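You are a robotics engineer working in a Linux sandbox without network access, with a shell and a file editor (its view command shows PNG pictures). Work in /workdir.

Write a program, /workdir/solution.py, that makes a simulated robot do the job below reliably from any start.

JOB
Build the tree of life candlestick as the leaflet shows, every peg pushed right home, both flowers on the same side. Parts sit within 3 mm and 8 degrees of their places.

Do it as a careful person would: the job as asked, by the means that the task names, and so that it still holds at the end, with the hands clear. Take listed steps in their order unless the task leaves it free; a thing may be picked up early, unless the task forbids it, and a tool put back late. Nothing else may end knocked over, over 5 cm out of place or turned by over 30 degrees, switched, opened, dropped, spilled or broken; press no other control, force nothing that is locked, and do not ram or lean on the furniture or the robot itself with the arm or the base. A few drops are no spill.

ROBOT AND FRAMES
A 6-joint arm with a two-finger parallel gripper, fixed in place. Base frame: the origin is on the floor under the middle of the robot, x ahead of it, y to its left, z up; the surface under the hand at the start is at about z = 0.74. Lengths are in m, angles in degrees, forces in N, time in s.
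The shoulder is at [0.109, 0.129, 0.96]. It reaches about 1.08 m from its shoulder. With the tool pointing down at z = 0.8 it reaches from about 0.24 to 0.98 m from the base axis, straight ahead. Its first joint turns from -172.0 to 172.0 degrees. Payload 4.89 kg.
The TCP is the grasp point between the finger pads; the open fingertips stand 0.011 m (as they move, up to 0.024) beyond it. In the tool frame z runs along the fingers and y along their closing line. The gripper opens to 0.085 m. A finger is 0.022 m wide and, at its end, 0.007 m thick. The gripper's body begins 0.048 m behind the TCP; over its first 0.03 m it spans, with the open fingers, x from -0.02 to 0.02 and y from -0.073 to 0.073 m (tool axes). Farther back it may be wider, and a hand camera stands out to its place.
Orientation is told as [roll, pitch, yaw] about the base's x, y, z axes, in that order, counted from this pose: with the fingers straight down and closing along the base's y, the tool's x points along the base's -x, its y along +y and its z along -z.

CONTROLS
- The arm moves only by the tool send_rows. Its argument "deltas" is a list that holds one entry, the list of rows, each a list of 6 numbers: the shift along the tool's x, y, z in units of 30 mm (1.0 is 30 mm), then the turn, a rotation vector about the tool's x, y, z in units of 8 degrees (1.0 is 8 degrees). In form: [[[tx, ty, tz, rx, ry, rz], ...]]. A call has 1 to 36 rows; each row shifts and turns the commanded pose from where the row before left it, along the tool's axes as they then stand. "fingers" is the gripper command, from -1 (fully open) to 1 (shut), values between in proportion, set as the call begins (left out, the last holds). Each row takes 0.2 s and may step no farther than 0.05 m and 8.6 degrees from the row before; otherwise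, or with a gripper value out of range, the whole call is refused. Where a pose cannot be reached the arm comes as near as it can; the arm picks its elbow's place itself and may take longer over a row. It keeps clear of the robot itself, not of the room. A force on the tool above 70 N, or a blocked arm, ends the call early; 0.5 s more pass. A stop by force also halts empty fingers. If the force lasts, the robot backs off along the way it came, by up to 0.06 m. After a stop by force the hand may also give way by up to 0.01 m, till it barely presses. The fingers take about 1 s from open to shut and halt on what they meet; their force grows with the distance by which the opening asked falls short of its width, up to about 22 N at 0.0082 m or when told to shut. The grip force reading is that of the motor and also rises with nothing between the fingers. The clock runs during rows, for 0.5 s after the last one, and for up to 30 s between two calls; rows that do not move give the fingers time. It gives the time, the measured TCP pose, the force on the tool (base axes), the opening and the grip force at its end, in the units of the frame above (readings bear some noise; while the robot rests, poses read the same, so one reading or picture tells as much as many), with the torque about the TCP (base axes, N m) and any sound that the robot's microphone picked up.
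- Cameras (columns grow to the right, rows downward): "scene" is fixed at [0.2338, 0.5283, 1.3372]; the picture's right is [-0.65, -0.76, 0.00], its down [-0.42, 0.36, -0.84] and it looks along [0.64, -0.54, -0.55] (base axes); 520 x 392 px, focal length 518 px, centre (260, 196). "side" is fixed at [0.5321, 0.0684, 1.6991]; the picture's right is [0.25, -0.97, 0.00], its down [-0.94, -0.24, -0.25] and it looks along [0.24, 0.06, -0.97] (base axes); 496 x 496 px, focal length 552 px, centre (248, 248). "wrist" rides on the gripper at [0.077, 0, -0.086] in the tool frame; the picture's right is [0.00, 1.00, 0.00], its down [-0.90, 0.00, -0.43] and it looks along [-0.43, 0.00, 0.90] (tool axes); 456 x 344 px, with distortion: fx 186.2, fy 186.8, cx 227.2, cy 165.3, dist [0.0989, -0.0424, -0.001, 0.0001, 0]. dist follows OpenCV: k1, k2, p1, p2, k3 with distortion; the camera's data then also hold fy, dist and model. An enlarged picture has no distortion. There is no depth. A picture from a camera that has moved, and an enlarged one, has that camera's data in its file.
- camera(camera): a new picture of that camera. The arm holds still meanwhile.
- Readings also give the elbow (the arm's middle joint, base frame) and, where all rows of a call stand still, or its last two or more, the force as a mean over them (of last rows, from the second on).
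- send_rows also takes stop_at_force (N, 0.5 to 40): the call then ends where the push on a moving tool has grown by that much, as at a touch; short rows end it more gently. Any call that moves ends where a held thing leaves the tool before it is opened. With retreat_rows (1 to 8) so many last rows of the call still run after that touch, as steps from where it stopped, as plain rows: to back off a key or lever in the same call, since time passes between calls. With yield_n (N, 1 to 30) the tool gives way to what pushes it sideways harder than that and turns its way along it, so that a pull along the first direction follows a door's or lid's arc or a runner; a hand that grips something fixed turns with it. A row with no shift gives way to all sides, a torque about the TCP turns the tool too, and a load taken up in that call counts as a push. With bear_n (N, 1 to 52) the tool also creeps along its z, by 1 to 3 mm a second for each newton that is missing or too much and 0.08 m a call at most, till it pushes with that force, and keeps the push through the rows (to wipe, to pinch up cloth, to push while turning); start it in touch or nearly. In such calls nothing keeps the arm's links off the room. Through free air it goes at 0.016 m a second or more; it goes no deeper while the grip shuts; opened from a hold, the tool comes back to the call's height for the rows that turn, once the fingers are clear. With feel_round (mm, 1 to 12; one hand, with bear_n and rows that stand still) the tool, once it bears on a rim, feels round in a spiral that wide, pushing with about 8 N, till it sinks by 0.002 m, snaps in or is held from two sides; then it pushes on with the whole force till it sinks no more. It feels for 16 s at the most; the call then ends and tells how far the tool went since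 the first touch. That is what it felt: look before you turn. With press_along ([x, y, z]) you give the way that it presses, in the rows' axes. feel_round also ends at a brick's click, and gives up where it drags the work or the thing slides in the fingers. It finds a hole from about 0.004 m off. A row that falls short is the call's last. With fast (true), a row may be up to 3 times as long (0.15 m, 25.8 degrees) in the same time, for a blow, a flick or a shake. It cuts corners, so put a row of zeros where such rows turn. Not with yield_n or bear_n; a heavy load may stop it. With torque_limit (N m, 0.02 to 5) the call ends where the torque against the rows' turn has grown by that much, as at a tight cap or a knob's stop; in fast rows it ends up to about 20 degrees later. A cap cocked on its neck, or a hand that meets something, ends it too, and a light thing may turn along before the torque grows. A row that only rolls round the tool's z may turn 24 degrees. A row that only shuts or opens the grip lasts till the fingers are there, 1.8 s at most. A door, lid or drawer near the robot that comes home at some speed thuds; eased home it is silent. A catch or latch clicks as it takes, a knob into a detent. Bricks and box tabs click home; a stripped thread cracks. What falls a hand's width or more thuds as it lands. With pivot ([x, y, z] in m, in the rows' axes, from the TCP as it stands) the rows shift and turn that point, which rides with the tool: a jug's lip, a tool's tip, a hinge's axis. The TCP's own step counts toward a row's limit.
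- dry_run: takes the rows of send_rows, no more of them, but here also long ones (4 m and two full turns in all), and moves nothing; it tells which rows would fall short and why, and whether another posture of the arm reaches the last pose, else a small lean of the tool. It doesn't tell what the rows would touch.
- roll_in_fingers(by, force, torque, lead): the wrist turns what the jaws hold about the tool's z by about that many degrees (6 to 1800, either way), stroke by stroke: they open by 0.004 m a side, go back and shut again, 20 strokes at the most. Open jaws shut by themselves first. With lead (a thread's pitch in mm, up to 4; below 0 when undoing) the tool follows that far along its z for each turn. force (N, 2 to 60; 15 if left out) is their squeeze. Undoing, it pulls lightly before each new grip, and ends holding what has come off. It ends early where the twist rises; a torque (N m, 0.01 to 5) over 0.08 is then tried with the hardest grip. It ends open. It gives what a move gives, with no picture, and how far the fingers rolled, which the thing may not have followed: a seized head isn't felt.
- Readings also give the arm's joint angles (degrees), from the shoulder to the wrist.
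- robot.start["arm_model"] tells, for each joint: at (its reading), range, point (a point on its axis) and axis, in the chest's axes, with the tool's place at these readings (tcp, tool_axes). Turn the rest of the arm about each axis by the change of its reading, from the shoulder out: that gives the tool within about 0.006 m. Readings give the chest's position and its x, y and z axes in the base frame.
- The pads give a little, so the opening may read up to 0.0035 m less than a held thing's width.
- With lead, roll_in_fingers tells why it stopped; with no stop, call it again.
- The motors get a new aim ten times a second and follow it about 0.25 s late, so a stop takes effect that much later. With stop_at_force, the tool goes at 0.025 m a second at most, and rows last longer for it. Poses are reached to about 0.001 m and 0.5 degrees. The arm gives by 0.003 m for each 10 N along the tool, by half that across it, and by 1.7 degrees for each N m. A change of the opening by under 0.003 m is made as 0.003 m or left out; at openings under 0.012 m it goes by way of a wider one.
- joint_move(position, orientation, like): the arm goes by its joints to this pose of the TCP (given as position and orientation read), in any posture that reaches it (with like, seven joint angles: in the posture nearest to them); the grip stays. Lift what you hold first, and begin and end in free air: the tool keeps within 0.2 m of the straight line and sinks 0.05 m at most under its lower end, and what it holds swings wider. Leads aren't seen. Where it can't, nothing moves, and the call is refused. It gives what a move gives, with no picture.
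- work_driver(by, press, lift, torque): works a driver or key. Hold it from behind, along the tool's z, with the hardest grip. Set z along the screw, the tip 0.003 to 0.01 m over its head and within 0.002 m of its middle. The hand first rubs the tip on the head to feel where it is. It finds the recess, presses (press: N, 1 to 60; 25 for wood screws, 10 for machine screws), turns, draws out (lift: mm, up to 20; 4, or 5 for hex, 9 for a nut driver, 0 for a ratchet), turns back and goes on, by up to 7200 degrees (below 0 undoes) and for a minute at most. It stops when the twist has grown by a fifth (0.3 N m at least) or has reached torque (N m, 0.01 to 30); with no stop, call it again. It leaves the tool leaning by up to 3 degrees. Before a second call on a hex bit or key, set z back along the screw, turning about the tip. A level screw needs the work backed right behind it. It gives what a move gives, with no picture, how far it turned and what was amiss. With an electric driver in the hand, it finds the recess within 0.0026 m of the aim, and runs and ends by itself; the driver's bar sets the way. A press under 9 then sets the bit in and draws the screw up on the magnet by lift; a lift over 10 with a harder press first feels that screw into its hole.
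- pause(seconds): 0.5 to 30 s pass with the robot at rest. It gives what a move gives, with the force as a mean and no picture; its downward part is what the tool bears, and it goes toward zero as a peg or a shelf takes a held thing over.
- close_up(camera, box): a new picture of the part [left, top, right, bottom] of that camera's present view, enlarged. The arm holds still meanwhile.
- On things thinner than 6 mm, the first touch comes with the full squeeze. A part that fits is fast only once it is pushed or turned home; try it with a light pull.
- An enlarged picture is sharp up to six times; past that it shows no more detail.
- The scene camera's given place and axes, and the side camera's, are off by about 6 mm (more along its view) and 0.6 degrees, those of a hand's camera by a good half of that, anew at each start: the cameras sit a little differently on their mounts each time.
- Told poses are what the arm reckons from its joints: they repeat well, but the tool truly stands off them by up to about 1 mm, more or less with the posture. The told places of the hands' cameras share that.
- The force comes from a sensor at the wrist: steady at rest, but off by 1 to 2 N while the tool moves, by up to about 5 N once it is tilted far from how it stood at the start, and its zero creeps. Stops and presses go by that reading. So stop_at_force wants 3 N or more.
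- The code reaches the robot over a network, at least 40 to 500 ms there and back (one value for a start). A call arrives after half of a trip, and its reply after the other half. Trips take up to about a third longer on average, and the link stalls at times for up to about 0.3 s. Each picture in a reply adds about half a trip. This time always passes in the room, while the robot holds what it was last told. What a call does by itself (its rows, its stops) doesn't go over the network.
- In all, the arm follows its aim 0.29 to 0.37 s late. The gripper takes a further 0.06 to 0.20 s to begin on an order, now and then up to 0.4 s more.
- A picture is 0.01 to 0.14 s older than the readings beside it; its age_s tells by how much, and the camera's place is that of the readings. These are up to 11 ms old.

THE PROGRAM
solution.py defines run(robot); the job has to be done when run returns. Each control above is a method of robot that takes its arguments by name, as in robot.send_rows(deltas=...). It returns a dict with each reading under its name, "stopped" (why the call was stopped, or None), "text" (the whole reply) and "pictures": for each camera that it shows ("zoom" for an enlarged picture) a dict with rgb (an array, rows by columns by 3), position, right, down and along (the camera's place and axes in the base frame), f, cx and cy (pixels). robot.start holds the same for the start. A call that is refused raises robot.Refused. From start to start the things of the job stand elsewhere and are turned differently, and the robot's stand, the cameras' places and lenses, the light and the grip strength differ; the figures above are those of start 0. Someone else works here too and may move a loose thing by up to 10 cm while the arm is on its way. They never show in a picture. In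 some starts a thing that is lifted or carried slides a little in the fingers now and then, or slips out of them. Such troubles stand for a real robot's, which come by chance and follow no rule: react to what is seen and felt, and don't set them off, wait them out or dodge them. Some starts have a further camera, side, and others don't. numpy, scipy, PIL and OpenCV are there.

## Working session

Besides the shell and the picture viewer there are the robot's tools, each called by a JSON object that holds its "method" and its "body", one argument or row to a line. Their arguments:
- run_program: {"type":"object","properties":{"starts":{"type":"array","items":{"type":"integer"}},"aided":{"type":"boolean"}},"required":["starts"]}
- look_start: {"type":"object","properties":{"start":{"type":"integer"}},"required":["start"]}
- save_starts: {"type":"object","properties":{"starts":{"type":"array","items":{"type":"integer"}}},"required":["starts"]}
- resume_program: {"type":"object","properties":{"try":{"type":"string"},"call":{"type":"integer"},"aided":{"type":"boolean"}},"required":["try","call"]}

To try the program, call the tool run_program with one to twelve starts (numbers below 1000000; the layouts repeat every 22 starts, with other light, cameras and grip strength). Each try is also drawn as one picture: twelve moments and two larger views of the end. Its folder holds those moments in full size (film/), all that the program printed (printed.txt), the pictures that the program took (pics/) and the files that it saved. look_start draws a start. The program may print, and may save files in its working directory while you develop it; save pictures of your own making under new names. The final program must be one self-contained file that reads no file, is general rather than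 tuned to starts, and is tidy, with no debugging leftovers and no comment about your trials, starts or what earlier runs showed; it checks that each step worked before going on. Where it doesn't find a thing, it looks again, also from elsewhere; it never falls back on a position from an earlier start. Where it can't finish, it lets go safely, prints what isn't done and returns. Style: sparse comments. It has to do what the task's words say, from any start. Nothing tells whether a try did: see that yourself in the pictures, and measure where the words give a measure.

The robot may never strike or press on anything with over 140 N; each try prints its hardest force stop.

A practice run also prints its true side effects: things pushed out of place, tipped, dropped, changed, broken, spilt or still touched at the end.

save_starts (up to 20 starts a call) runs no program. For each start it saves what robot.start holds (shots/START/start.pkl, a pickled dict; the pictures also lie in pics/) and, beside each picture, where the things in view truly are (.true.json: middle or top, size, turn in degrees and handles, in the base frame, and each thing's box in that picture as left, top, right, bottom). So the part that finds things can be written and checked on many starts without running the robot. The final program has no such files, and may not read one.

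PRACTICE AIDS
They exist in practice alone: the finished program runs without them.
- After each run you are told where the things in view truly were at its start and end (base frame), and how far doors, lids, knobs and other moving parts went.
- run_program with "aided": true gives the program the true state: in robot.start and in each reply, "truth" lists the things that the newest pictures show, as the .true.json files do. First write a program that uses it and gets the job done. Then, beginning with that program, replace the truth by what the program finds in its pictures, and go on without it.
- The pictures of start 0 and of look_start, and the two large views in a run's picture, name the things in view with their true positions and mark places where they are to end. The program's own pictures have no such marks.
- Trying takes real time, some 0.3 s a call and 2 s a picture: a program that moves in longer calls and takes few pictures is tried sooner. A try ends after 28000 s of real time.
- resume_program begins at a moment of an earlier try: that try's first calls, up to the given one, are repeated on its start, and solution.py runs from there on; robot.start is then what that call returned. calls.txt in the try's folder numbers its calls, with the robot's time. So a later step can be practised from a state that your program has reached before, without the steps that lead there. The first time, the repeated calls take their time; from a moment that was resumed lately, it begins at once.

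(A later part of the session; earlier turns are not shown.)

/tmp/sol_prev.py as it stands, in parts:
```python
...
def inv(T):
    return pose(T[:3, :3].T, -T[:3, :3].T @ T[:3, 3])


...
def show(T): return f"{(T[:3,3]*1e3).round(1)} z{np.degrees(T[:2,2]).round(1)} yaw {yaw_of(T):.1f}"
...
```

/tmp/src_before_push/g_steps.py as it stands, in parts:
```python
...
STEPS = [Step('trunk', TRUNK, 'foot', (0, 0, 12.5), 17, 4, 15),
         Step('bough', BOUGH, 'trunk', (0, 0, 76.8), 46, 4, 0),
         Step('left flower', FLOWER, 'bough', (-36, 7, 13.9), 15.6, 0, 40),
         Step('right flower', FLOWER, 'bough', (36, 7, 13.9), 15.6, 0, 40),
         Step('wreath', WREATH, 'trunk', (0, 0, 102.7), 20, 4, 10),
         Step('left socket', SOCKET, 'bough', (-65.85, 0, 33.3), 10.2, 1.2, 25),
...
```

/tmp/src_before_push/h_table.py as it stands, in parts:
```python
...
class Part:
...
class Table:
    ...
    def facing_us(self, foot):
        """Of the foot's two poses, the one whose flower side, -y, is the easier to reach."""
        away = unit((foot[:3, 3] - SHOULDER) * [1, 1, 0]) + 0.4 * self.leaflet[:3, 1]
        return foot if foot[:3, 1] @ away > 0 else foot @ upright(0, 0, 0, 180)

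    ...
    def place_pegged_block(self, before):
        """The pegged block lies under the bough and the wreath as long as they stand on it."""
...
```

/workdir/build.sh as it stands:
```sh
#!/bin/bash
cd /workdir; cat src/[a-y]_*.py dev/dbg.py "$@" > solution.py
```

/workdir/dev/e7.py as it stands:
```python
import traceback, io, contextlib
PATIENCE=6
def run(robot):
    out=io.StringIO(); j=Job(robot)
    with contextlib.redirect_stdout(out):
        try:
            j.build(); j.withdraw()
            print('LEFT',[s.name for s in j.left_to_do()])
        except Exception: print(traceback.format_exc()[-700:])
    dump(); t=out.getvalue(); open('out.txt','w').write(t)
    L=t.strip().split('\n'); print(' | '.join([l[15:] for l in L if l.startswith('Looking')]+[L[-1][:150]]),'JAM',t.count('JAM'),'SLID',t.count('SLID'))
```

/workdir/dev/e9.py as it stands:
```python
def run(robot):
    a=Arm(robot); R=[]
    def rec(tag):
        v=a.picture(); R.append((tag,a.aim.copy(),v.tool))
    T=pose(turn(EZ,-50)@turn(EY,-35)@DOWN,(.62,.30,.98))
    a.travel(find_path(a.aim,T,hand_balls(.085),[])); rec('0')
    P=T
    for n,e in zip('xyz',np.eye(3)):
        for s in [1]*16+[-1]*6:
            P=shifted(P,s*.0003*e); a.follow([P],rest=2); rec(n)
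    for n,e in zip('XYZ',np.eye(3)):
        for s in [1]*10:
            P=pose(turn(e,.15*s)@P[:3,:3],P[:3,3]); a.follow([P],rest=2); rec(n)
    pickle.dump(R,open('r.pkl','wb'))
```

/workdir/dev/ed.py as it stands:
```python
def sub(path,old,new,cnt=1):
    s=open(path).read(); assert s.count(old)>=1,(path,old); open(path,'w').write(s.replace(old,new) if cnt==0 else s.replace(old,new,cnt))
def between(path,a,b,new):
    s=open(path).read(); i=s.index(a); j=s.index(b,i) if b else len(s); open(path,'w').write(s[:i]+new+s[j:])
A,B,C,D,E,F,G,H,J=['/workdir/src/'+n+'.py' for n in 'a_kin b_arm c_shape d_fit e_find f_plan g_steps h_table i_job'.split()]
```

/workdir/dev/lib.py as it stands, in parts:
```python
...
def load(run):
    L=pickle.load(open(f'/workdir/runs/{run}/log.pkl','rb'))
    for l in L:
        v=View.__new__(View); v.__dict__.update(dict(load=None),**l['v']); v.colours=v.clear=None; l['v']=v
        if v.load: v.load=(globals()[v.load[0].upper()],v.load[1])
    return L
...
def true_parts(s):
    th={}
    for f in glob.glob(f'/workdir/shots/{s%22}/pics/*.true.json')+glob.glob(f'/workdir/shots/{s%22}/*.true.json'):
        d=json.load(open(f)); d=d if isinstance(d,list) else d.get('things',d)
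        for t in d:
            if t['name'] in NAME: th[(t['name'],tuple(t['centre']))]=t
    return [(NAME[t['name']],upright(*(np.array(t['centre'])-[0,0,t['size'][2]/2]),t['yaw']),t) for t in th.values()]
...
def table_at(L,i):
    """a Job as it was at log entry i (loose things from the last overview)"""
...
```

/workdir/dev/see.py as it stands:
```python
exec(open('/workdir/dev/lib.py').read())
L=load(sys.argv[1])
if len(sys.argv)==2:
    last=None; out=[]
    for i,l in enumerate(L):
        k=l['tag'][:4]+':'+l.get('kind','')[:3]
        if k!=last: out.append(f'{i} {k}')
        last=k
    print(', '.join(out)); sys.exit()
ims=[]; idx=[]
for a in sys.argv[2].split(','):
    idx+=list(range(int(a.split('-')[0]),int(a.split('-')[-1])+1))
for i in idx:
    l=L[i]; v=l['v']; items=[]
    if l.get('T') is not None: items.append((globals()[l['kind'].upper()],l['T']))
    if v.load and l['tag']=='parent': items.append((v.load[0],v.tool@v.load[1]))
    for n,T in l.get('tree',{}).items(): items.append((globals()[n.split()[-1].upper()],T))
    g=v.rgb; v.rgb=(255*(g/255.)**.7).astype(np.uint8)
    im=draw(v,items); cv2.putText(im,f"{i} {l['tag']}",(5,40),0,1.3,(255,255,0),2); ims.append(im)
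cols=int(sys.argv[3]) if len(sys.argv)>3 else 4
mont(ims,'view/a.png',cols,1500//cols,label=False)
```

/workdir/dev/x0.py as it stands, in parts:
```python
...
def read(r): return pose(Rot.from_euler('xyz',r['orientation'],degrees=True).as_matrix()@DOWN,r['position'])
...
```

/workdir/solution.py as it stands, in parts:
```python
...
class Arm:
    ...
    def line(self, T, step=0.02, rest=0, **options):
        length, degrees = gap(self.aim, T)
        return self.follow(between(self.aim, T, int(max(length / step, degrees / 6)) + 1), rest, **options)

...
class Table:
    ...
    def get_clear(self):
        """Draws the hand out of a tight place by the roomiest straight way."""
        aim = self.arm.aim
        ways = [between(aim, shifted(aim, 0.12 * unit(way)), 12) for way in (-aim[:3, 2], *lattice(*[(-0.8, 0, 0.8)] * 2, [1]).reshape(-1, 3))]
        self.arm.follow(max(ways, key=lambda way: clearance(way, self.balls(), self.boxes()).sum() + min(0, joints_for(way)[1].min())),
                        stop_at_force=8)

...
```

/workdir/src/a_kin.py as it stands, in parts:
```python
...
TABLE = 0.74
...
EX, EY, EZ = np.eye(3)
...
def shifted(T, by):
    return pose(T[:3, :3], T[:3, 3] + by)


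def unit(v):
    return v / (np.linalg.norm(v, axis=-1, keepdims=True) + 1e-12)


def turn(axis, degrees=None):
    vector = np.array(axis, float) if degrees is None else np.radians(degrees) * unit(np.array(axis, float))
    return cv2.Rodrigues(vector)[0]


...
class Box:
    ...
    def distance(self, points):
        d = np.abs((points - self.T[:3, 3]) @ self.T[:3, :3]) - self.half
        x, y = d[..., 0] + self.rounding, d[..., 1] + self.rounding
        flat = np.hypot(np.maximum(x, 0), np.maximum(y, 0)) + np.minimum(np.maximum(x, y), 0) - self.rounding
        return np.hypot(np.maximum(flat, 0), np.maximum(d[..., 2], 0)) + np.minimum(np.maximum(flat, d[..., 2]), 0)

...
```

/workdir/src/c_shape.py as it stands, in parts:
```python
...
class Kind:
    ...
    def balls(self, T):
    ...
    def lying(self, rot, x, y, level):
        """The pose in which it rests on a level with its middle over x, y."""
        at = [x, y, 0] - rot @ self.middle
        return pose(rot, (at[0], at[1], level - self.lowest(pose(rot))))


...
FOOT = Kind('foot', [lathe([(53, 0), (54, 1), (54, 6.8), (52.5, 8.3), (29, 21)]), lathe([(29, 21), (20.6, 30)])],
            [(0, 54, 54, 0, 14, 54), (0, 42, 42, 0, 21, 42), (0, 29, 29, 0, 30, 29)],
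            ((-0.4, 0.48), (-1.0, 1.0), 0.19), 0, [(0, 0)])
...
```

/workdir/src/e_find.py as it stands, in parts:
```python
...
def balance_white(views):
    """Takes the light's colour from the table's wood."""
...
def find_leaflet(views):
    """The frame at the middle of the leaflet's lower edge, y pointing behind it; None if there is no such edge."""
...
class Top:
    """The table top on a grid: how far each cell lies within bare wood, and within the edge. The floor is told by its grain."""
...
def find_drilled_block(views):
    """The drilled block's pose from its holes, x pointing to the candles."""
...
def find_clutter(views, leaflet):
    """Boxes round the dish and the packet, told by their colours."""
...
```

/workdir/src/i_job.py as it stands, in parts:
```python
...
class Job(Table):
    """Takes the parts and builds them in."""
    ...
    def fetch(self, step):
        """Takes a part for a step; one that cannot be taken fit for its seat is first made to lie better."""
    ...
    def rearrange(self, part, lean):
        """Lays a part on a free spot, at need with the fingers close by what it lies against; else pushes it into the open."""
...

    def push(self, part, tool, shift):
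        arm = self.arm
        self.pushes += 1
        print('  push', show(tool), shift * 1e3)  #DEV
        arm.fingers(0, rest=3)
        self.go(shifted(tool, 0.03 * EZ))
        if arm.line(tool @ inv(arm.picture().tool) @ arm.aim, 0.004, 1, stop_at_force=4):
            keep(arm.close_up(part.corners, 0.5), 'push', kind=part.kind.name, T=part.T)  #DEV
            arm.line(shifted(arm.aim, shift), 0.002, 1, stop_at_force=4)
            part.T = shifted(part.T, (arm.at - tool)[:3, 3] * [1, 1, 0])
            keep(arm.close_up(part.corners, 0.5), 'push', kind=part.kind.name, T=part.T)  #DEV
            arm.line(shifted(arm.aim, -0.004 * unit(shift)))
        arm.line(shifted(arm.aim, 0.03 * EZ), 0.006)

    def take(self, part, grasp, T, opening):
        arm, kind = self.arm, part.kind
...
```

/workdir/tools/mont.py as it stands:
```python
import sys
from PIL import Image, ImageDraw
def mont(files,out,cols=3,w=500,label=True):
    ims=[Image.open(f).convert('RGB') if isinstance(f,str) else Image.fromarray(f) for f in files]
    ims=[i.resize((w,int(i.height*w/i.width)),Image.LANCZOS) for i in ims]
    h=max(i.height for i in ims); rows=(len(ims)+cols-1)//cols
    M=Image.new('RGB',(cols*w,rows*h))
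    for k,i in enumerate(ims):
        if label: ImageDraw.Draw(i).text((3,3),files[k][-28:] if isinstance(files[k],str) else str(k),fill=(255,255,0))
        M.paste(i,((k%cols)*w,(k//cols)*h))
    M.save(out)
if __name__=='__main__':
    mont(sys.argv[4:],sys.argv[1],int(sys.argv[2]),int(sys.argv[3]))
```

```bash
cd /workdir && cat > dev/t_mc.py <<'E'
exec(open('/workdir/dev/lib.py').read())
runs={}
for r in sorted(os.listdir('/workdir/runs')):
    if os.path.exists(f'/workdir/runs/{r}/log.pkl') and r[:3] in('024','025','026','027','028'): runs[int(r.split('start')[1])%22]=r
part_no=int(sys.argv[1]); dice=np.random.default_rng(part_no+int(sys.argv[2]))
for s,r in sorted(runs.items())[part_no::2]:
    L=load(r); V=[l['v'] for l in L if l['tag']=='pan'][:4]
    balance_white(V); e=inv(L[-1]['v'].told)@L[-1]['v'].camera
    for v in V: v.camera=v.told@e
    del L
    t=Job.__new__(Job); t.overview=V; t.leaflet=find_leaflet(V); t.clutter=find_clutter(V,t.leaflet); t.drilled=find_drilled_block(V); t.pegged=None; t.pushes=0
    tp=true_parts(s); t.loose=[Part(k,T) for k,T,_ in tp if k is not FOOT]; t.place_pegged_block([]); allp=list(t.loose)
    foot=t.facing_us([T for k,T,_ in tp if k is FOOT][0]); top=Top(V)
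    for n in dice.choice(10,4,replace=False):
        step=STEPS[n]; kind=step.kind; t.tree={'foot':Part(FOOT,foot)}; t.loose=list(allp)
        for st in STEPS[:n+1]:
            p=[p for p in t.loose if p.kind is st.kind][0]; t.loose.remove(p)
            if st is not step: t.tree[st.name]=Part(st.kind,t.tree[st.parent].T@st.seat)
        boxes=t.boxes(); T=None
        for _ in range(300):
            xy=p.middle+dice.random()**2*(foot[:3,3]-p.middle)+dice.normal(size=3)*.03
            rest=kind.rests[dice.integers(1,len(kind.rests))]; T0=kind.lying(turn(EZ,dice.uniform(0,360))@rest,*xy[:2],TABLE)
            body=kind.balls(T0); way=unit(np.cross(T0[:3,2],EZ)) if not kind.fold and abs(T0[2,2])<.9 else turn(EZ,dice.uniform(0,360))@EX
            sh=np.arange(0,.12,.001)[:,None]*way*dice.choice([-1,1])
            room=np.min([(b.distance(body[:,:3]+sh[:,None])-body[:,3]).min(1) for b in boxes],0)
            if room[0]>0 and room.min()<-.001: T=shifted(T0,sh[np.argmax(room<-.001)]); break
        if T is None: continue
        part=Part(kind,T); t.loose.append(part); out=[]
        t.locate_closely=lambda k:part
        class Done(Exception): pass
        def take(part,g,T,op): raise Done(('direct' if len(out)==0 else 'relay')+f' w{g.width*1e3:.0f}')
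        def push(part,tool,shift): out.append(f'push {np.linalg.norm(shift)*1e3:.0f}'); part.T=shifted(part.T,shift); t.pushes+=1
        t.take=take; t.push=push
        def rearr(*a): out.append('r'); return Job.rearrange(t,*a)
        t.rearrange=rearr; t0=time.time(); sT=show(T)
        try: t.fetch(step)
        except (Done,Trouble) as e: print(s,step.name,sT,out,e,f'{time.time()-t0:.0f}s',flush=True)
E
(OMP_NUM_THREADS=1 OPENBLAS_NUM_THREADS=1 timeout 570 python3 dev/t_mc.py 0 0 > /tmp/mc0.txt 2>&1 &); OMP_NUM_THREADS=1 OPENBLAS_NUM_THREADS=1 timeout 570 python3 dev/t_mc.py 1 0 > /tmp/mc1.txt 2>&1; sleep 3; cat /tmp/mc0.txt /tmp/mc1.txt | grep -v "direct" | cut -c1-170; cat /tmp/mc0.txt /tmp/mc1.txt | wc -l
```

```text
0 wreath [808.6 181.4 750.9] z[ 0.  57.3] yaw 180.0 ['r'] relay w24 14s
0 left socket [840.7  82.8 752.8] z[ 52.2 -23.7] yaw -24.5 ['r', 'push 110'] relay w26 33s
0 left candle [951.9 109.3 746.4] z[ 55.4 -14.6] yaw -14.7 ['r'] the candle cannot be gripped where it is 13s
2 left flower [778.8 -46.6 751.9] z[-21.6  53.1] yaw -157.9 ['r', 'push 120'] relay w26 44s
4 right candle [850.1  28.9 746.4] z[54.8 16.8] yaw 17.1 ['r', 'push 100', 'r', 'push 20', 'r', 'push 20', 'r', 'push 20', 'r', 'push 20'] the candle does not come to lie
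4 left socket [867.7  82.2 766.8] z[-0.  0.] yaw -156.0 ['r'] relay w26 4s
4 right flower [ 932.7 -144.4  753. ] z[50.2 27.7] yaw 28.9 ['r'] relay w8 14s
6 right candle [833.3 -43.  746.4] z[-29.9 -48.9] yaw -121.5 ['r', 'push 120', 'r'] relay w13 42s
6 bird [1046.8  -29.3  743.8] z[-30.7  40.8] yaw -53.0 ['r', 'push 20', 'r'] the bird cannot be gripped where it is 64s
6 bough [714.8  47.7 783.5] z[-0.  0.] yaw -139.0 ['r'] relay w22 16s
6 left flower [795.9 -95.3 753. ] z[47.6 32. ] yaw 33.9 ['r', 'push 30', 'r', 'push 110'] relay w26 74s
8 trunk [808.8 -42.6 754.9] z[ 53.9 -19.4] yaw -19.8 ['r'] relay w20 6s
1 right socket [650.4 154.  743.8] z[25.  39.7] yaw 57.8 ['r', 'push 110'] relay w26 69s
1 bird [723.7  93.3 746.1] z[43.4 37.1] yaw 130.6 ['r', 'push 70', 'r'] relay w39 25s
1 right flower [785.7  58.  751.9] z[44.1 36.6] yaw 129.7 ['r', 'push 60'] relay w26 39s
3 right socket [689.1  33.9 766.8] z[-0.  0.] yaw -110.6 ['r'] relay w26 3s
3 left flower [765.6 113.6 742.8] z[ 18.1 -48.2] yaw -69.5 ['r', 'push 80'] relay w26 45s
3 trunk [530.7 235.9 749.9] z[43.2 37.7] yaw 131.1 ['r', 'push 60'] relay w30 36s
5 bough [708.7 195.6 783.5] z[0. 0.] yaw 128.8 ['r'] relay w16 17s
7 wreath [638.7 136.5 750.9] z[-28.4 -49.8] yaw -29.7 ['r', 'push 120'] relay w76 52s
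7 bough [569.1 271.8 783.5] z[ 0. -0.] yaw 8.1 ['r'] relay w22 14s
7 right flower [764.2  53.3 767.6] z[-0. -0.] yaw -10.8 ['r'] relay w8 10s
7 left socket [837.  164.9 743.8] z[-45.1  13.1] yaw 163.8 ['r', 'push 110'] relay w26 38s
9 left candle [813.3 100.3 746.4] z[-34.5  45.8] yaw 127.0 ['r', 'push 40', 'r'] relay w13 50s
35
```

```bash
cd /workdir && cat > dev/mkresume.py <<'E'
# usage: mkresume.py RUN logindex nsteps  -> dev/e9.py
exec(open('/workdir/dev/lib.py').read())
run,i,n=sys.argv[1],int(sys.argv[2]),int(sys.argv[3])
L=load(run); t=table_at(L,i); e=inv(L[i]['v'].told)@L[i]['v'].camera
s=int(run.split('start')[1]); t.loose=[Part(k,T) for k,T,_ in true_parts(s) if k is not FOOT]; t.place_pegged_block([])
open('/workdir/dev/e9.py','w').write(f'''
_init=Job.__init__
class _R:
    def __init__(s,r):
        s.r=r; s.start=dict(r.pause(seconds=.5)); s.start['pictures']=r.camera(camera='wrist')['pictures']
    def __getattr__(s,k): return getattr(s.r,k)
def init(self,robot):
    _init(self,_R(robot)); self.arm.mount_error=np.array({e.tolist()}); self.pegged=np.array({t.pegged.tolist()})
    self.tree={{n:Part(globals()[n.split()[-1].upper()],np.array(T)) for n,T in { {n:p.T.tolist() for n,p in t.tree.items()} }.items()}}
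    del STEPS[len(self.tree)-1+{n}:]
Job.__init__=init
''')
print(list(t.tree))
E
python3 dev/mkresume.py 028_start66 210 1; ./build.sh dev/e9.py dev/e7.py; tail -4 runs/028_start66/calls.txt | cut -c1-150;  tail -2 runs/028_start71/calls.txt | cut -c1-150;  tail -2 runs/028_start82/calls.txt | cut -c1-150
```

```text
['foot', 'trunk', 'bough', 'left flower', 'right flower', 'wreath', 'left socket']
779 1306.0 s close_up
780 1310.7 s send_rows
781 1310.8 s close_up
782 1330.8 s send_rows
451 880.1 s close_up
452 915.9 s send_rows
865 1543.8 s close_up
866 1567.7 s send_rows
```

{"method": "resume_program", "body": {
  "try": "028_start66",
  "call": 782,
  "aided": true
}}

```text
start 66: the program ran to its end; ended at 1574 s after 138 calls; force stops 0; side effects: none; picture: runs/029_start66/film.png
truly, at the start (base frame, m): candlestick foot middle [0.895, 0.129, 0.755], turned -50.0 degrees; clay trunk middle [0.518, 0.148, 0.802], turned 68.0 degrees; clay bough middle [0.656, 0.247, 0.784], turned 49.0 degrees; clay wreath middle [0.727, 0.24, 0.809], turned 49.0 degrees; clay bird middle [0.712, 0.066, 0.758], turned -152.0 degrees; candle socket middle [0.74, -0.085, 0.753], turned -97.0 degrees; candle middle [0.98, 0.063, 0.78], turned -40.0 degrees; clay flower middle [0.85, 0.045, 0.754], turned -134.0 degrees; candle socket middle [0.765, -0.014, 0.753], turned 61.0 degrees; candle middle [1.02, 0.03, 0.78], turned -40.0 degrees; clay flower middle [0.786, -0.127, 0.754], turned 58.0 degrees
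truly, at the end (base frame, m): candlestick foot middle [0.895, 0.129, 0.755], turned -50.0 degrees; clay trunk middle [0.896, 0.129, 0.814], turned 130.0 degrees; clay bough middle [0.895, 0.128, 0.852], turned -52.0 degrees; clay wreath middle [0.896, 0.129, 0.903], turned 129.0 degrees; clay bird middle [0.698, 0.057, 0.751], turned -147.0 degrees; candle socket middle [0.855, 0.181, 0.876], turned 12.0 degrees; candle middle [0.98, 0.063, 0.78], turned -40.0 degrees; clay flower middle [0.868, 0.152, 0.844], turned 144.0 degrees; candle socket middle [0.937, 0.076, 0.876], turned -31.0 degrees; candle middle [1.02, 0.03, 0.78], turned -40.0 degrees; clay flower middle [0.912, 0.096, 0.844], turned 132.0 degrees
truly, parts that move: brown mailer right inner wall turns from 90 (shut) to 0 (open) degrees: 0 at the start, 0 to 0 on the way, 0 at the end; brown mailer right wall top turns from 90 (shut) to 0 (open) degrees: 0 at the start, 0 to 0 on the way, 0 at the end; brown mailer right lid wing turns from 90 (shut) to 0 (open) degrees: 0 at the start, 0 to 0 on the way, 0 at the end; brown mailer right back ear turns from 90 (shut) to 0 (open) degrees: 0 at the start, 0 to 0 on the way, 0 at the end; brown mailer tuck flap turns from 90 (shut) to 0 (open) degrees: -0 at the start, -0 to -0 on the way, -0 at the end
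the socket is not where it was. | LEFT [] JAM 0 SLID 0
```

```bash
cd /workdir && grep -n "locate\|push\|grasp\|Looking\|STOP" runs/029_start66/out.txt | cut -c1-150; python3 dev/see.py 029_start66; python3 dev/mkresume.py 028_start71 120 1; ./build.sh dev/e9.py dev/e7.py
```

```text
19:  locate [889.3  13.4 753.8] z[36.7 43.9] yaw -150.2 met 0.98
20:  push [917.5  35.7 785.1] z[11.4  9.5] yaw 40.0 [-86.6025 -50.       0.    ]
21:  locate True met 0.00
22:Looking again: the socket is not where it was.
41:  locate [869.1 -25.1 743.8] z[-15.6  47.8] yaw 112.6 met 0.93
42:  grasp [-13.9   0.   35.6] z[49.6  0. ] yaw 180.0 lean 60 open 35 tool [864.9  -0.5 772.6] z[-11.6  -5.9] yaw -64.5
0 pan:, 4 tree:, 6 loca:soc, 8 push:soc, 10 loca:soc, 12 pan:, 16 tree:, 18 loca:soc, 20 appr:soc, 23 grip:soc, 24 trac:soc, 25 pare:bou, 28 trac:soc, 33 tree:
['foot', 'trunk', 'bough', 'left flower']
```

{"method": "resume_program", "body": {
  "try": "028_start71",
  "call": 452,
  "aided": true
}}

```text
start 71: the program ran to its end; ended at 1181 s after 140 calls; force stops 0; side effects: none; picture: runs/030_start71/film.png
truly, at the start (base frame, m): candlestick foot middle [0.774, 0.203, 0.755], turned -140.0 degrees; clay trunk middle [0.586, 0.348, 0.802], turned -52.0 degrees; clay bough middle [0.567, 0.139, 0.784], turned 61.0 degrees; clay wreath middle [0.638, 0.148, 0.809], turned 61.0 degrees; clay bird middle [0.826, -0.132, 0.758], turned 145.0 degrees; candle socket middle [0.905, 0.109, 0.753], turned 107.0 degrees; candle middle [0.773, 0.008, 0.78], turned -38.0 degrees; clay flower middle [0.692, -0.025, 0.749], turned -136.0 degrees; candle socket middle [0.72, 0.087, 0.753], turned -21.0 degrees; candle middle [0.814, -0.024, 0.78], turned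 -38.0 degrees; clay flower middle [0.757, -0.098, 0.763], turned -38.0 degrees; clay ash dish middle [0.516, 0.297, 0.748], turned -45.0 degrees; brown mailer right inner wall middle [0.392, 0.322, 0.741], turned to 0.0 degrees (shut 90.0, open 0.0); brown mailer right wall top middle [0.368, 0.347, 0.741], turned to 0.0 degrees (shut 90.0, open 0.0); brown mailer right back ear middle [0.394, 0.439, 0.741], turned to 0.0 degrees (shut 90.0, open 0.0); incense packet middle [0.442, 0.223, 0.749], turned 41.0 degrees
truly, at the end (base frame, m): candlestick foot middle [0.774, 0.202, 0.755], turned -140.0 degrees; clay trunk middle [0.774, 0.202, 0.814], turned -139.0 degrees; clay bough middle [0.774, 0.202, 0.852], turned 40.0 degrees; clay wreath middle [0.71, 0.122, 0.75], turned 90.0 degrees; clay bird middle [0.826, -0.132, 0.758], turned 145.0 degrees; candle socket middle [0.905, 0.109, 0.753], turned 107.0 degrees; candle middle [0.773, 0.008, 0.78], turned -38.0 degrees; clay flower middle [0.742, 0.185, 0.844], turned 44.0 degrees; candle socket middle [0.72, 0.067, 0.751], turned -88.0 degrees; candle middle [0.814, -0.024, 0.78], turned -38.0 degrees; clay flower middle [0.797, 0.23, 0.844], turned 36.0 degrees; pegged painting block middle [0.593, 0.125, 0.756], turned -29.0 degrees; drilled painting block middle [0.75, -0.065, 0.749], turned -38.0 degrees
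truly, parts that move: brown mailer right inner wall turns from 90 (shut) to 0 (open) degrees: 0 at the start, 0 to 0 on the way, 0 at the end; brown mailer right wall top turns from 90 (shut) to 0 (open) degrees: 0 at the start, 0 to 0 on the way, 0 at the end; brown mailer right back ear turns from 90 (shut) to 0 (open) degrees: 0 at the start, 0 to 0 on the way, 0 at the end; brown mailer right lid wing turns from 90 (shut) to 0 (open) degrees: 0 at the start, 0 to 0 on the way, 0 at the end
LEFT [] JAM 0 SLID 0
```

```bash
cd /workdir && grep -n "locate\|push\|grasp\|Looking\|STOP\|survey" runs/030_start71/out.txt | cut -c1-250; python3 dev/see.py 030_start71; python3 dev/see.py 030_start71 7-12 3 > /dev/null; cp view/a.png view/a1.png;  python3 dev/see.py 029_start66 8,9,10 3 >/dev/null; python3 -c "
import cv2,numpy as np
cv2.imwrite('view/a.png',np.vstack([cv2.imread(f'view/{n}.png') for n in ('a1','a')]))"
```

```text
6:survey ['flower [698.1 176.2 767. ] z[0.  0.1] yaw 88.5']
13:  locate [698.  176.1 766.4] z[-0.   0.1] yaw 85.7 met 0.78
14:  grasp [  8.    0.  -11.4] z[-36.8   0. ] yaw 0.0 lean -140 open 26 tool [691.4 180.7 777.8] z[ 30.4 -20.7] yaw 145.7
30:  locate [673.7 334.1 750.6] z[  2.9 -57.2] yaw 2.2 met 0.99
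31:  grasp [ 0. 20. 29.] z[  0.  -57.3] yaw 90.0 lean 90 open 44 tool [680.4 305.5 770. ] z[-15.   -0.9] yaw 92.9
0 pan:, 4 tree:, 6 loca:flo, 8 appr:flo, 11 grip:flo, 12 trac:flo, 13 loca:flo, 15 appr:flo, 18 grip:flo, 19 trac:flo, 20 pare:bou, 23 trac:flo, 28 pare:bou, 34 tree:
```

View /workdir/view/a.png

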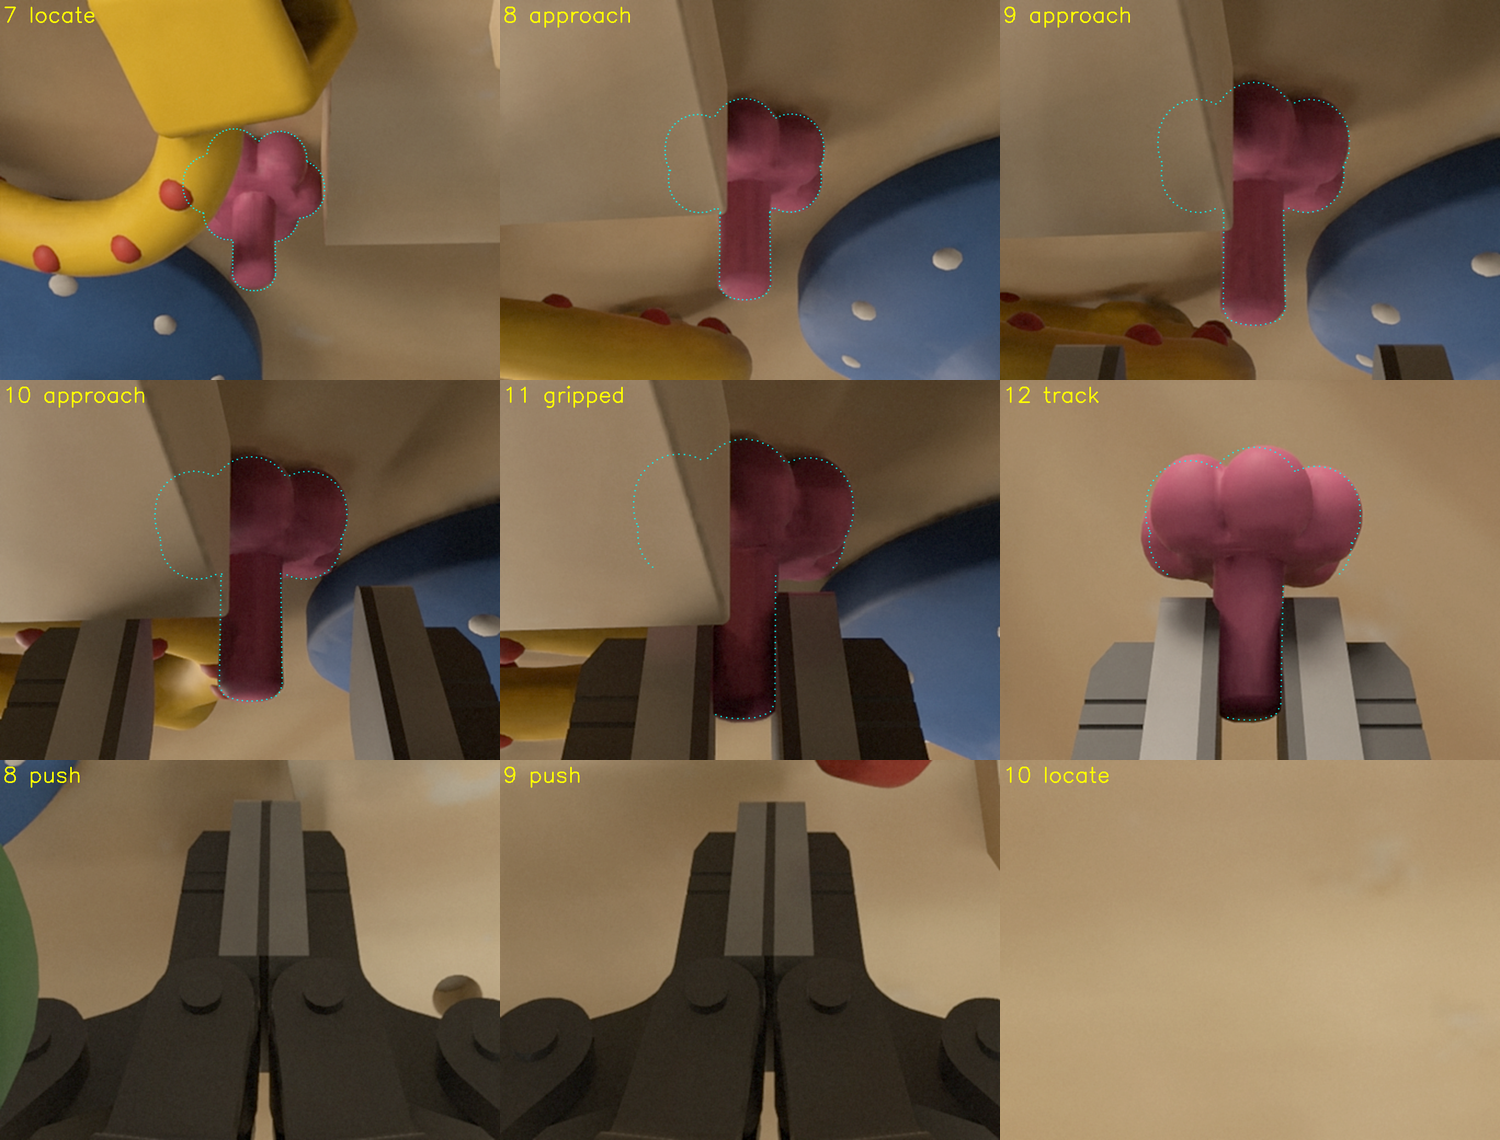

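```bash
cd /workdir && python3 - <<'E'
exec(open('/workdir/dev/ed.py').read())
sub('/workdir/dev/mkresume.py','    del STEPS[len(self.tree)-1+{n}:]','    todo=STEPS[:len(self.tree)-1+{n}]; self.left_to_do=lambda:[s for s in todo if s.name not in self.tree]')
E
python3 dev/mkresume.py 028_start71 120 1; ./build.sh dev/e9.py dev/e7.py
```

```text
['foot', 'trunk', 'bough', 'left flower']
```

{"method": "resume_program", "body": {
  "try": "028_start71",
  "call": 452,
  "aided": true
}}

```text
start 71: the program ran to its end; ended at 1319 s after 165 calls; force stops 0; side effects: none; picture: runs/031_start71/film.png
truly, at the start (base frame, m): candlestick foot middle [0.774, 0.203, 0.755], turned -140.0 degrees; clay trunk middle [0.586, 0.348, 0.802], turned -52.0 degrees; clay bough middle [0.567, 0.139, 0.784], turned 61.0 degrees; clay wreath middle [0.638, 0.148, 0.809], turned 61.0 degrees; clay bird middle [0.826, -0.132, 0.758], turned 145.0 degrees; candle socket middle [0.905, 0.109, 0.753], turned 107.0 degrees; candle middle [0.773, 0.008, 0.78], turned -38.0 degrees; clay flower middle [0.692, -0.025, 0.749], turned -136.0 degrees; candle socket middle [0.72, 0.087, 0.753], turned -21.0 degrees; candle middle [0.814, -0.024, 0.78], turned -38.0 degrees; clay flower middle [0.757, -0.098, 0.763], turned -38.0 degrees; clay ash dish middle [0.516, 0.297, 0.748], turned -45.0 degrees; brown mailer right inner wall middle [0.392, 0.322, 0.741], turned to 0.0 degrees (shut 90.0, open 0.0); brown mailer right wall top middle [0.368, 0.347, 0.741], turned to 0.0 degrees (shut 90.0, open 0.0); brown mailer right back ear middle [0.394, 0.439, 0.741], turned to 0.0 degrees (shut 90.0, open 0.0); incense packet middle [0.442, 0.223, 0.749],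 turned 41.0 degrees
truly, at the end (base frame, m): candlestick foot middle [0.774, 0.202, 0.755], turned -140.0 degrees; clay trunk middle [0.773, 0.203, 0.814], turned -140.0 degrees; clay bough middle [0.773, 0.203, 0.852], turned 40.0 degrees; clay wreath middle [0.637, 0.148, 0.809], turned 61.0 degrees; clay bird middle [0.826, -0.132, 0.758], turned 145.0 degrees; candle socket middle [0.905, 0.109, 0.753], turned 107.0 degrees; candle middle [0.773, 0.008, 0.78], turned -38.0 degrees; clay flower middle [0.741, 0.184, 0.844], turned 41.0 degrees; candle socket middle [0.72, 0.087, 0.753], turned -21.0 degrees; candle middle [0.814, -0.024, 0.78], turned -38.0 degrees; clay flower middle [0.795, 0.231, 0.844], turned 36.0 degrees; pegged painting block middle [0.593, 0.125, 0.756], turned -29.0 degrees; drilled painting block middle [0.75, -0.065, 0.749], turned -38.0 degrees
truly, parts that move: brown mailer right inner wall turns from 90 (shut) to 0 (open) degrees: 0 at the start, 0 to 0 on the way, 0 at the end; brown mailer right wall top turns from 90 (shut) to 0 (open) degrees: 0 at the start, 0 to 0 on the way, 0 at the end; brown mailer right back ear turns from 90 (shut) to 0 (open) degrees: 0 at the start, 0 to 0 on the way, 0 at the end; brown mailer right lid wing turns from 90 (shut) to 0 (open) degrees: 0 at the start, 0 to 0 on the way, 0 at the end
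LEFT [] JAM 0 SLID 0
```

```bash
cd /workdir && grep -n "locate\|push\|grasp\|Looking\|STOP" runs/031_start71/out.txt | cut -c1-150; python3 dev/see.py 031_start71; python3 dev/mkresume.py 028_start82 243 2; ./build.sh dev/e9.py dev/e7.py
```

```text
13:  locate [698.2 176.1 766.2] z[-0.   0.1] yaw 85.9 met 0.99
14:  push [704.6 173.3 783.4] z[  7.  -39.9] yaw 100.0 [  0. 120.   0.]
15:STOP t=1030.8 [705.1 179.6 784.5] aim-at [0. 0. 0.] F [-0.8 -1.5  2.6] M [0.07, -0.22, 0.12] w 0.0 32.4 stopped in row 5: the force on the tool cha
16:  locate [697.9 176.3 766. ] z[-0. -0.] yaw 25.9 met 0.98
17:  push [698.8 206.9 769.4] z[  7.  -39.9] yaw 100.0 [  7.7646 -28.9778   0.    ]
18:  locate [699.1 154.  766.6] z[0.  0.1] yaw 21.1 met 0.92
19:  grasp [-15.7   0.   -7.2] z[43.9  0. ] yaw 0.0 lean 130 open 26 tool [696.6 138.5 773.7] z[ 6.8 43.4] yaw 81.1
34:  locate [667.9 332.9 751.3] z[ 20.8 -53.4] yaw -161.3 met 0.93
35:  grasp [ 0. 20. 29.] z[  0.  -57.3] yaw 90.0 lean 90 open 44 tool [673.5 303.8 770.3] z[13.8  6.1] yaw 111.2
0 pan:, 4 tree:, 6 loca:flo, 8 push:flo, 10 loca:flo, 12 push:flo, 14 loca:flo, 16 appr:flo, 19 grip:flo, 20 trac:flo, 21 loca:flo, 23 appr:flo, 26 grip:flo, 27 trac:flo, 28 pare:bou, 31 trac:flo, 36 pare:bou, 41 tree:
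['foot', 'trunk', 'bough', 'left flower', 'right flower', 'wreath', 'left socket', 'right socket']
```

{"method": "resume_program", "body": {
  "try": "028_start82",
  "call": 866,
  "aided": true
}}

```text
start 82: the program ran to its end; ended at 3329 s after 590 calls; force stops 0; side effects: none; picture: runs/032_start82/film.png
truly, at the start (base frame, m): candlestick foot middle [0.77, 0.119, 0.755], turned 133.0 degrees; clay trunk middle [0.597, 0.1, 0.802], turned 18.0 degrees; clay bough middle [0.639, 0.262, 0.784], turned 70.0 degrees; clay wreath middle [0.707, 0.282, 0.809], turned 70.0 degrees; clay bird middle [0.705, -0.07, 0.758], turned 148.0 degrees; candle socket middle [0.829, 0.23, 0.753], turned -131.0 degrees; candle middle [0.866, 0.055, 0.78], turned -40.0 degrees; clay flower middle [0.711, -0.016, 0.754], turned -54.0 degrees; candle socket middle [0.656, 0.045, 0.753], turned -53.0 degrees; candle middle [0.906, 0.022, 0.78], turned -40.0 degrees; clay flower middle [0.719, -0.175, 0.754], turned -12.0 degrees
truly, at the end (base frame, m): candlestick foot middle [0.77, 0.119, 0.755], turned 133.0 degrees; clay trunk middle [0.77, 0.119, 0.814], turned -46.0 degrees; clay bough middle [0.77, 0.118, 0.852], turned 132.0 degrees; clay wreath middle [0.77, 0.118, 0.903], turned -47.0 degrees; clay bird middle [0.705, -0.07, 0.758], turned 148.0 degrees; candle socket middle [0.814, 0.069, 0.876], turned 24.0 degrees; candle middle [0.727, 0.167, 0.91], turned 135.0 degrees; clay flower middle [0.789, 0.087, 0.844], turned 136.0 degrees; candle socket middle [0.726, 0.167, 0.876], turned 53.0 degrees; candle middle [0.86, 0.094, 0.746], turned 145.0 degrees; clay flower middle [0.74, 0.141, 0.844], turned 131.0 degrees
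truly, parts that move: brown mailer right inner wall turns from 90 (shut) to 0 (open) degrees: 0 at the start, 0 to 0 on the way, 0 at the end; brown mailer right wall top turns from 90 (shut) to 0 (open) degrees: 0 at the start, 0 to 0 on the way, 0 at the end; brown mailer right lid wing turns from 90 (shut) to 0 (open) degrees: 0 at the start, 0 to 0 on the way, 0 at the end; brown mailer right back ear turns from 90 (shut) to 0 (open) degrees: 0 at the start, 0 to 0 on the way, 0 at the end; brown mailer tuck flap turns from 90 (shut) to 0 (open) degrees: -0 at the start, -0 to -0 on the way, -0 at the end
the candle is not where it was. | there is no place to look from. | no candle is found. | no candle is found. | the candle does not come to lie well. | there is no place to look from. | the candle has moved. | LEFT ['right candle'] JAM 0 SLID 0
```

```bash
cd /workdir && grep -n "locate\|push\|grasp\|Looking\|STOP" runs/032_start82/out.txt | cut -c1-150; python3 dev/see.py 032_start82
```

```text
21:  locate [821.6 293.8 745.4] z[ 39.9 -41. ] yaw -142.8 met 0.97
22:  push [870.3 243.3 774. ] z[-14.3  24.8] yaw -60.0 [-14.1421  14.1421   0.    ]
23:  locate [811.5 305.7 745.9] z[ 39.9 -41.1] yaw -138.4 met 0.93
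24:  push [862.7 243.6 771.1] z[-7.4 12.8] yaw 120.0 [-14.1421  14.1421   0.    ]
25:STOP t=1733.9 [853.  253.4 772.3] aim-at [0. 0. 0.] F [ 0.3 -0.6 -1.4] M [0.13, 0.04, -0.01] w 0.0 25.1 stopped in row 9: the force on the tool cha
26:  locate [807.1 310.3 744.8] z[ 39.4 -41.6] yaw 33.3 met 0.94
27:  push [794.7 318.2 772.5] z[ 38.1 -13.9] yaw 160.0 [ 55.     -95.2628   0.    ]
28:  locate [908.9 195.1 753.9] z[-33.7  45. ] yaw 7.4 met 0.44
29:Looking again: the candle is not where it was.
50:  locate [839.9 270.4 745.5] z[ 42.9 -37.9] yaw 167.0 met 0.95
51:  push [836.7 279.6 774.1] z[-7.4 12.8] yaw 120.0 [ 55.     -95.2628   0.    ]
52:  locate [883.2 136.1 745.2] z[57.2 -2.8] yaw 128.4 met 0.99
53:  grasp [-20.5   0.   36. ] z[57.3  0. ] yaw 180.0 lean 90 open 31 tool [919.2 134.3 765.6] z[-0.2  0. ] yaw 177.2
68:  locate [604.2  35.  745.2] z[57.3 -0.1] yaw -89.2 met 0.97
69:  grasp [-21.4   0.   32.7] z[56.4  0. ] yaw 180.0 lean 80 open 31 tool [636.8  35.  766.6] z[-9.9  0. ] yaw 179.9
109:  locate [855.1 252.5 740.2] z[ 0. -0.] yaw 1.7 met 0.11
110:  locate [812.1  71.4 745.3] z[29.  49.4] yaw 53.1 met 0.85
111:  push [852.3 140.6 768.1] z[ -7.4 -12.8] yaw 60.0 [-10.     -17.3205   0.    ]
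112:  locate [805.5  59.2 745.5] z[28.8 49.6] yaw -157.0 met 0.91
113:  push [812.7  39.3 769.5] z[-20.3  35.1] yaw -60.0 [25.     43.3013  0.    ]
114:STOP t=2247.6 [827.6  65.4 769.6] aim-at [0. 0. 0.] F [ 0.6 -1.6 -1.9] M [0.33, 0.1, -0.05] w 0.0 26.3 stopped in row 18: the force on the tool ch
115:  locate [852.  126.9 745. ] z[-35.1 -45.3] yaw -119.2 met 0.93
116:  push [824.6  55.6 765.9] z[-20.3  35.1] yaw -60.0 [20.    34.641  0.   ]
117:Looking again: there is no place to look from.
140:  locate [679.9 392.8 740. ] z[0. 0.] yaw 0.0 met 0.06
141:  locate [646.8 424.9 740. ] z[-0.  0.] yaw 1.0 met 0.14
142:  locate [620.6 467.7 740. ] z[ 0. -0.] yaw -0.4 met 0.08
143:Looking again: no candle is found.
166:  locate [1043.   106.8  740.3] z[1.2 7.5] yaw -0.8 met 0.07
167:  locate [1008.3   74.5  740. ] z[-0.  0.] yaw 0.2 met 0.09
168:  locate [948.5  73.7 740. ] z[-0.  0.] yaw -0.0 met 0.06
169:Looking again: no candle is found.
192:  locate [974.  44. 740.] z[0. 0.] yaw -0.0 met 0.06
193:  locate [592.8 498.4 740. ] z[ 0. -0.] yaw 0.0 met 0.06
194:  locate [848.8 158.5 745.9] z[-20.4 -53.5] yaw 145.4 met 0.89
195:  push [837.8 173.5 769.9] z[0. 0.] yaw 80.0 [ -0. -20.   0.]
196:  locate [854.9 154.9 745.1] z[-25.8 -51.2] yaw -148.0 met 0.92
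197:  push [852.3 169.7 769.4] z[0. 0.] yaw 80.0 [ -5.1764 -19.3185   0.    ]
198:  locate [851.4 136.1 744.7] z[-28.1 -49.9] yaw -84.8 met 0.91
199:  push [848.2 156.8 770.9] z[ -7.4 -12.8] yaw 60.0 [ -5.1764 -19.3185   0.    ]
200:  locate [854.1 132.2 744.6] z[-31.  -48.2] yaw -37.7 met 0.94
201:  push [861.8 148.6 770.6] z[ -7.4 -12.8] yaw 60.0 [-10.     -17.3205   0.    ]
202:  locate [843.8 114.8 744.8] z[-29.9 -48.9] yaw 158.5 met 0.94
203:  push [862.2 123.2 770.7] z[-11.4  -9.5] yaw 40.0 [-14.1421 -14.1421   0.    ]
204:Looking again: the candle does not come to lie well.
227:  locate [830.1 101.7 744.5] z[-28.7 -49.6] yaw -47.6 met 0.86
228:  push [793.7  30.  769.1] z[-20.3  35.1] yaw -60.0 [63.6396 63.6396  0.    ]
229:STOP t=3018.7 [819.1  54.3 768.9] aim-at [0. 0. 0.] F [ 0.9 -1.1 -1. ] M [0.2, 0.12, -0.01] w 0.0 27.9 stopped in row 20: the force on the tool ch
230:  locate [845.9 120.6 744.6] z[-30.1 -48.7] yaw 154.7 met 0.91
231:  push [803.6  59.2 772.3] z[-20.3  35.1] yaw -60.0 [60.6218 35.      0.    ]
232:STOP t=3091.1 [845.3  83.3 771.8] aim-at [0. 0. 0.] F [ 0.6 -0.6 -1. ] M [0.14, 0.07, -0.02] w 0.0 27.9 stopped in row 27: the force on the tool c
233:Looking again: there is no place to look from.
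256:  locate [868.8 121.3 744.8] z[-27.8 -50.1] yaw -117.1 met 0.87
257:  push [891.4 119.1 770.9] z[-11.4   9.5] yaw -40.0 [-17.3205 -10.       0.    ]
258:  locate [857.1 114.8 745. ] z[-27.  -50.5] yaw 159.8 met 0.90
259:  push [816.   48.3 769.2] z[-20.3  35.1] yaw -60.0 [49.4975 49.4975  0.    ]
260:STOP t=3292.0 [850.4  85.4 769.6] aim-at [0. 0. 0.] F [ 0.4 -0.5 -1.2] M [0.15, 0.08, -0.04] w 0.0 27.7 stopped in row 28: the force on the tool c
261:  locate [866.   66.3 769. ] z[10.1 51. ] yaw -94.8 met 0.70
262:  grasp [-21.4   0.   39.3] z[56.4  0. ] yaw 0.0 lean 100 open 31 tool [874.8 110.2 771.8] z[ -2.9 -14.5] yaw -101.3
264:Looking again: the candle has moved.
0 pan:, 4 tree:, 6 loca:can, 8 push:can, 10 loca:can, 12 push:can, 14 loca:can, 16 push:can, 18 loca:can, 20 pan:, 24 tree:, 26 loca:can, 28 push:can, 30 loca:can, 32 appr:can, 35 grip:can, 36 trac:can, 37 loca:can, 39 appr:can, 42 grip:can, 43 trac:can, 44 pare:soc, 47 trac:can, 52 tree:, 54 loca:can, 58 push:can, 60 loca:can, 62 push:can, 64 loca:can, 66 push:can, 68 pan:, 72 tree:, 74 loca:can, 80 pan:, 84 tree:, 86 loca:can, 92 pan:, 96 tree:, 98 loca:can, 104 push:can, 106 loca:can, 108 push:can, 110 loca:can, 112 push:can, 114 loca:can, 116 push:can, 118 loca:can, 120 push:can, 122 pan:, 126 tree:, 128 loca:can, 130 push:can, 132 loca:can, 134 push:can, 136 pan:, 140 tree:, 142 loca:can, 144 push:can, 146 loca:can, 148 push:can, 150 loca:can, 151 appr:can
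```

```bash
cd /workdir && python3 - <<'E'
exec(open('/workdir/dev/ed.py').read())
sub(J,'''            arm.line(shifted(arm.aim, -0.004 * unit(shift)))
        arm.line(shifted(arm.aim, 0.03 * EZ), 0.006)
''','''            arm.line(shifted(arm.aim, -0.004 * unit(shift)))
        arm.line(shifted(arm.aim, 0.03 * EZ), 0.006)
        self.get_clear()
''')
sub(J,'''    def push(self, part, tool, shift):
''','''    def push(self, part, tool, shift):
        """Shoves a part along the table with the shut fingertips."""
''')
E
cat final.sh; ./final.sh; wc solution.py; python3 -m pyflakes solution.py 2>&1 | head; python3 - <<'E'
import ast,collections,re
s=open('/workdir/solution.py').read(); t=ast.parse(s)
names=collections.Counter(re.findall(r'[A-Za-z_]\w*',s))
for n in ast.walk(t):
    if isinstance(n,(ast.FunctionDef,ast.ClassDef)) and names[n.name]<2 and not n.name.startswith('__'): print('unused',n.name)
    if isinstance(n,ast.FunctionDef):
        st={x.id for x in ast.walk(n) if isinstance(x,ast.Name) and isinstance(x.ctx,ast.Store)}|{a.arg for a in n.args.args}
        ld={x.id for x in ast.walk(n) if isinstance(x,ast.Name) and isinstance(x.ctx,ast.Load)}
        if st-ld-{'_','self'}: print(n.name,st-ld-{'_','self'})
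for n in t.body:
    if isinstance(n,ast.Assign):
        for x in ast.walk(n.targets[0]):
            if isinstance(x,ast.Name) and names[x.id]<2: print('unused',x.id)
print(sorted(collections.Counter(min(len(l)//10*10,200) for l in s.split('\n')).items())[-5:])
for i,l in enumerate(s.split('\n')):
    if len(l)>130: print(i+1,len(l),l.strip()[:60])
E
grep -n "print\|#DEV\|keep(\|say(" solution.py
```

```text
#!/bin/bash
cd /workdir; cat src/[a-z]_*.py | grep -v '#DEV$' > ${1:-solution.py}
  1989  12949 100000 solution.py
python3.13: No module named pyflakes
take {'met'}
[(100, 87), (110, 66), (120, 28), (130, 14), (140, 1)]
806 139 loose = spread((0.9 + 1.5 * np.linalg.norm(first - last), 0.
808 137 found, better = max((fit(kind, now.tool @ start @ held, [now
1225 131 """The best way to take a part to a goal of the first set th
1242 134 for bound, grasp in sorted(((cost + strain(goals @ grasp.too
1371 131 SURVEYS = [[((0.57, 0.27, 1.16), -22, 5), ((0.60, -0.04, 1.1
1372 132 [((0.50, 0.10, 1.14), 25, 4), ((0.66, 0.30, 1.14), -45, 4), 
1429 143 ways = [between(aim, shifted(aim, 0.12 * unit(way)), 12) for
1430 135 self.arm.follow(max(ways, key=lambda way: clearance(way, sel
1549 134 home = fit(step.kind, seat, views, spread((0.5, 0.5, 1), (1,
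1579 132 count = sum(step.kind is kind for step in STEPS) - len(built
1594 133 return [part.T for part in parts if part.kind is kind and pa
1659 132 views = self.views_of([part], max(0.17, 2.8 * kind.radius), 
1673 133 plan = plan_grasp(step.kind, part.T, [goals], (step.depth + 
1969:                print(f'Looking again: {trouble}.')
1981:            print(f'The hand stays where it is: {trouble}.')
1989:    print(f'Not done: {", ".join(left)}.' if left else 'The candlestick is built.')
```

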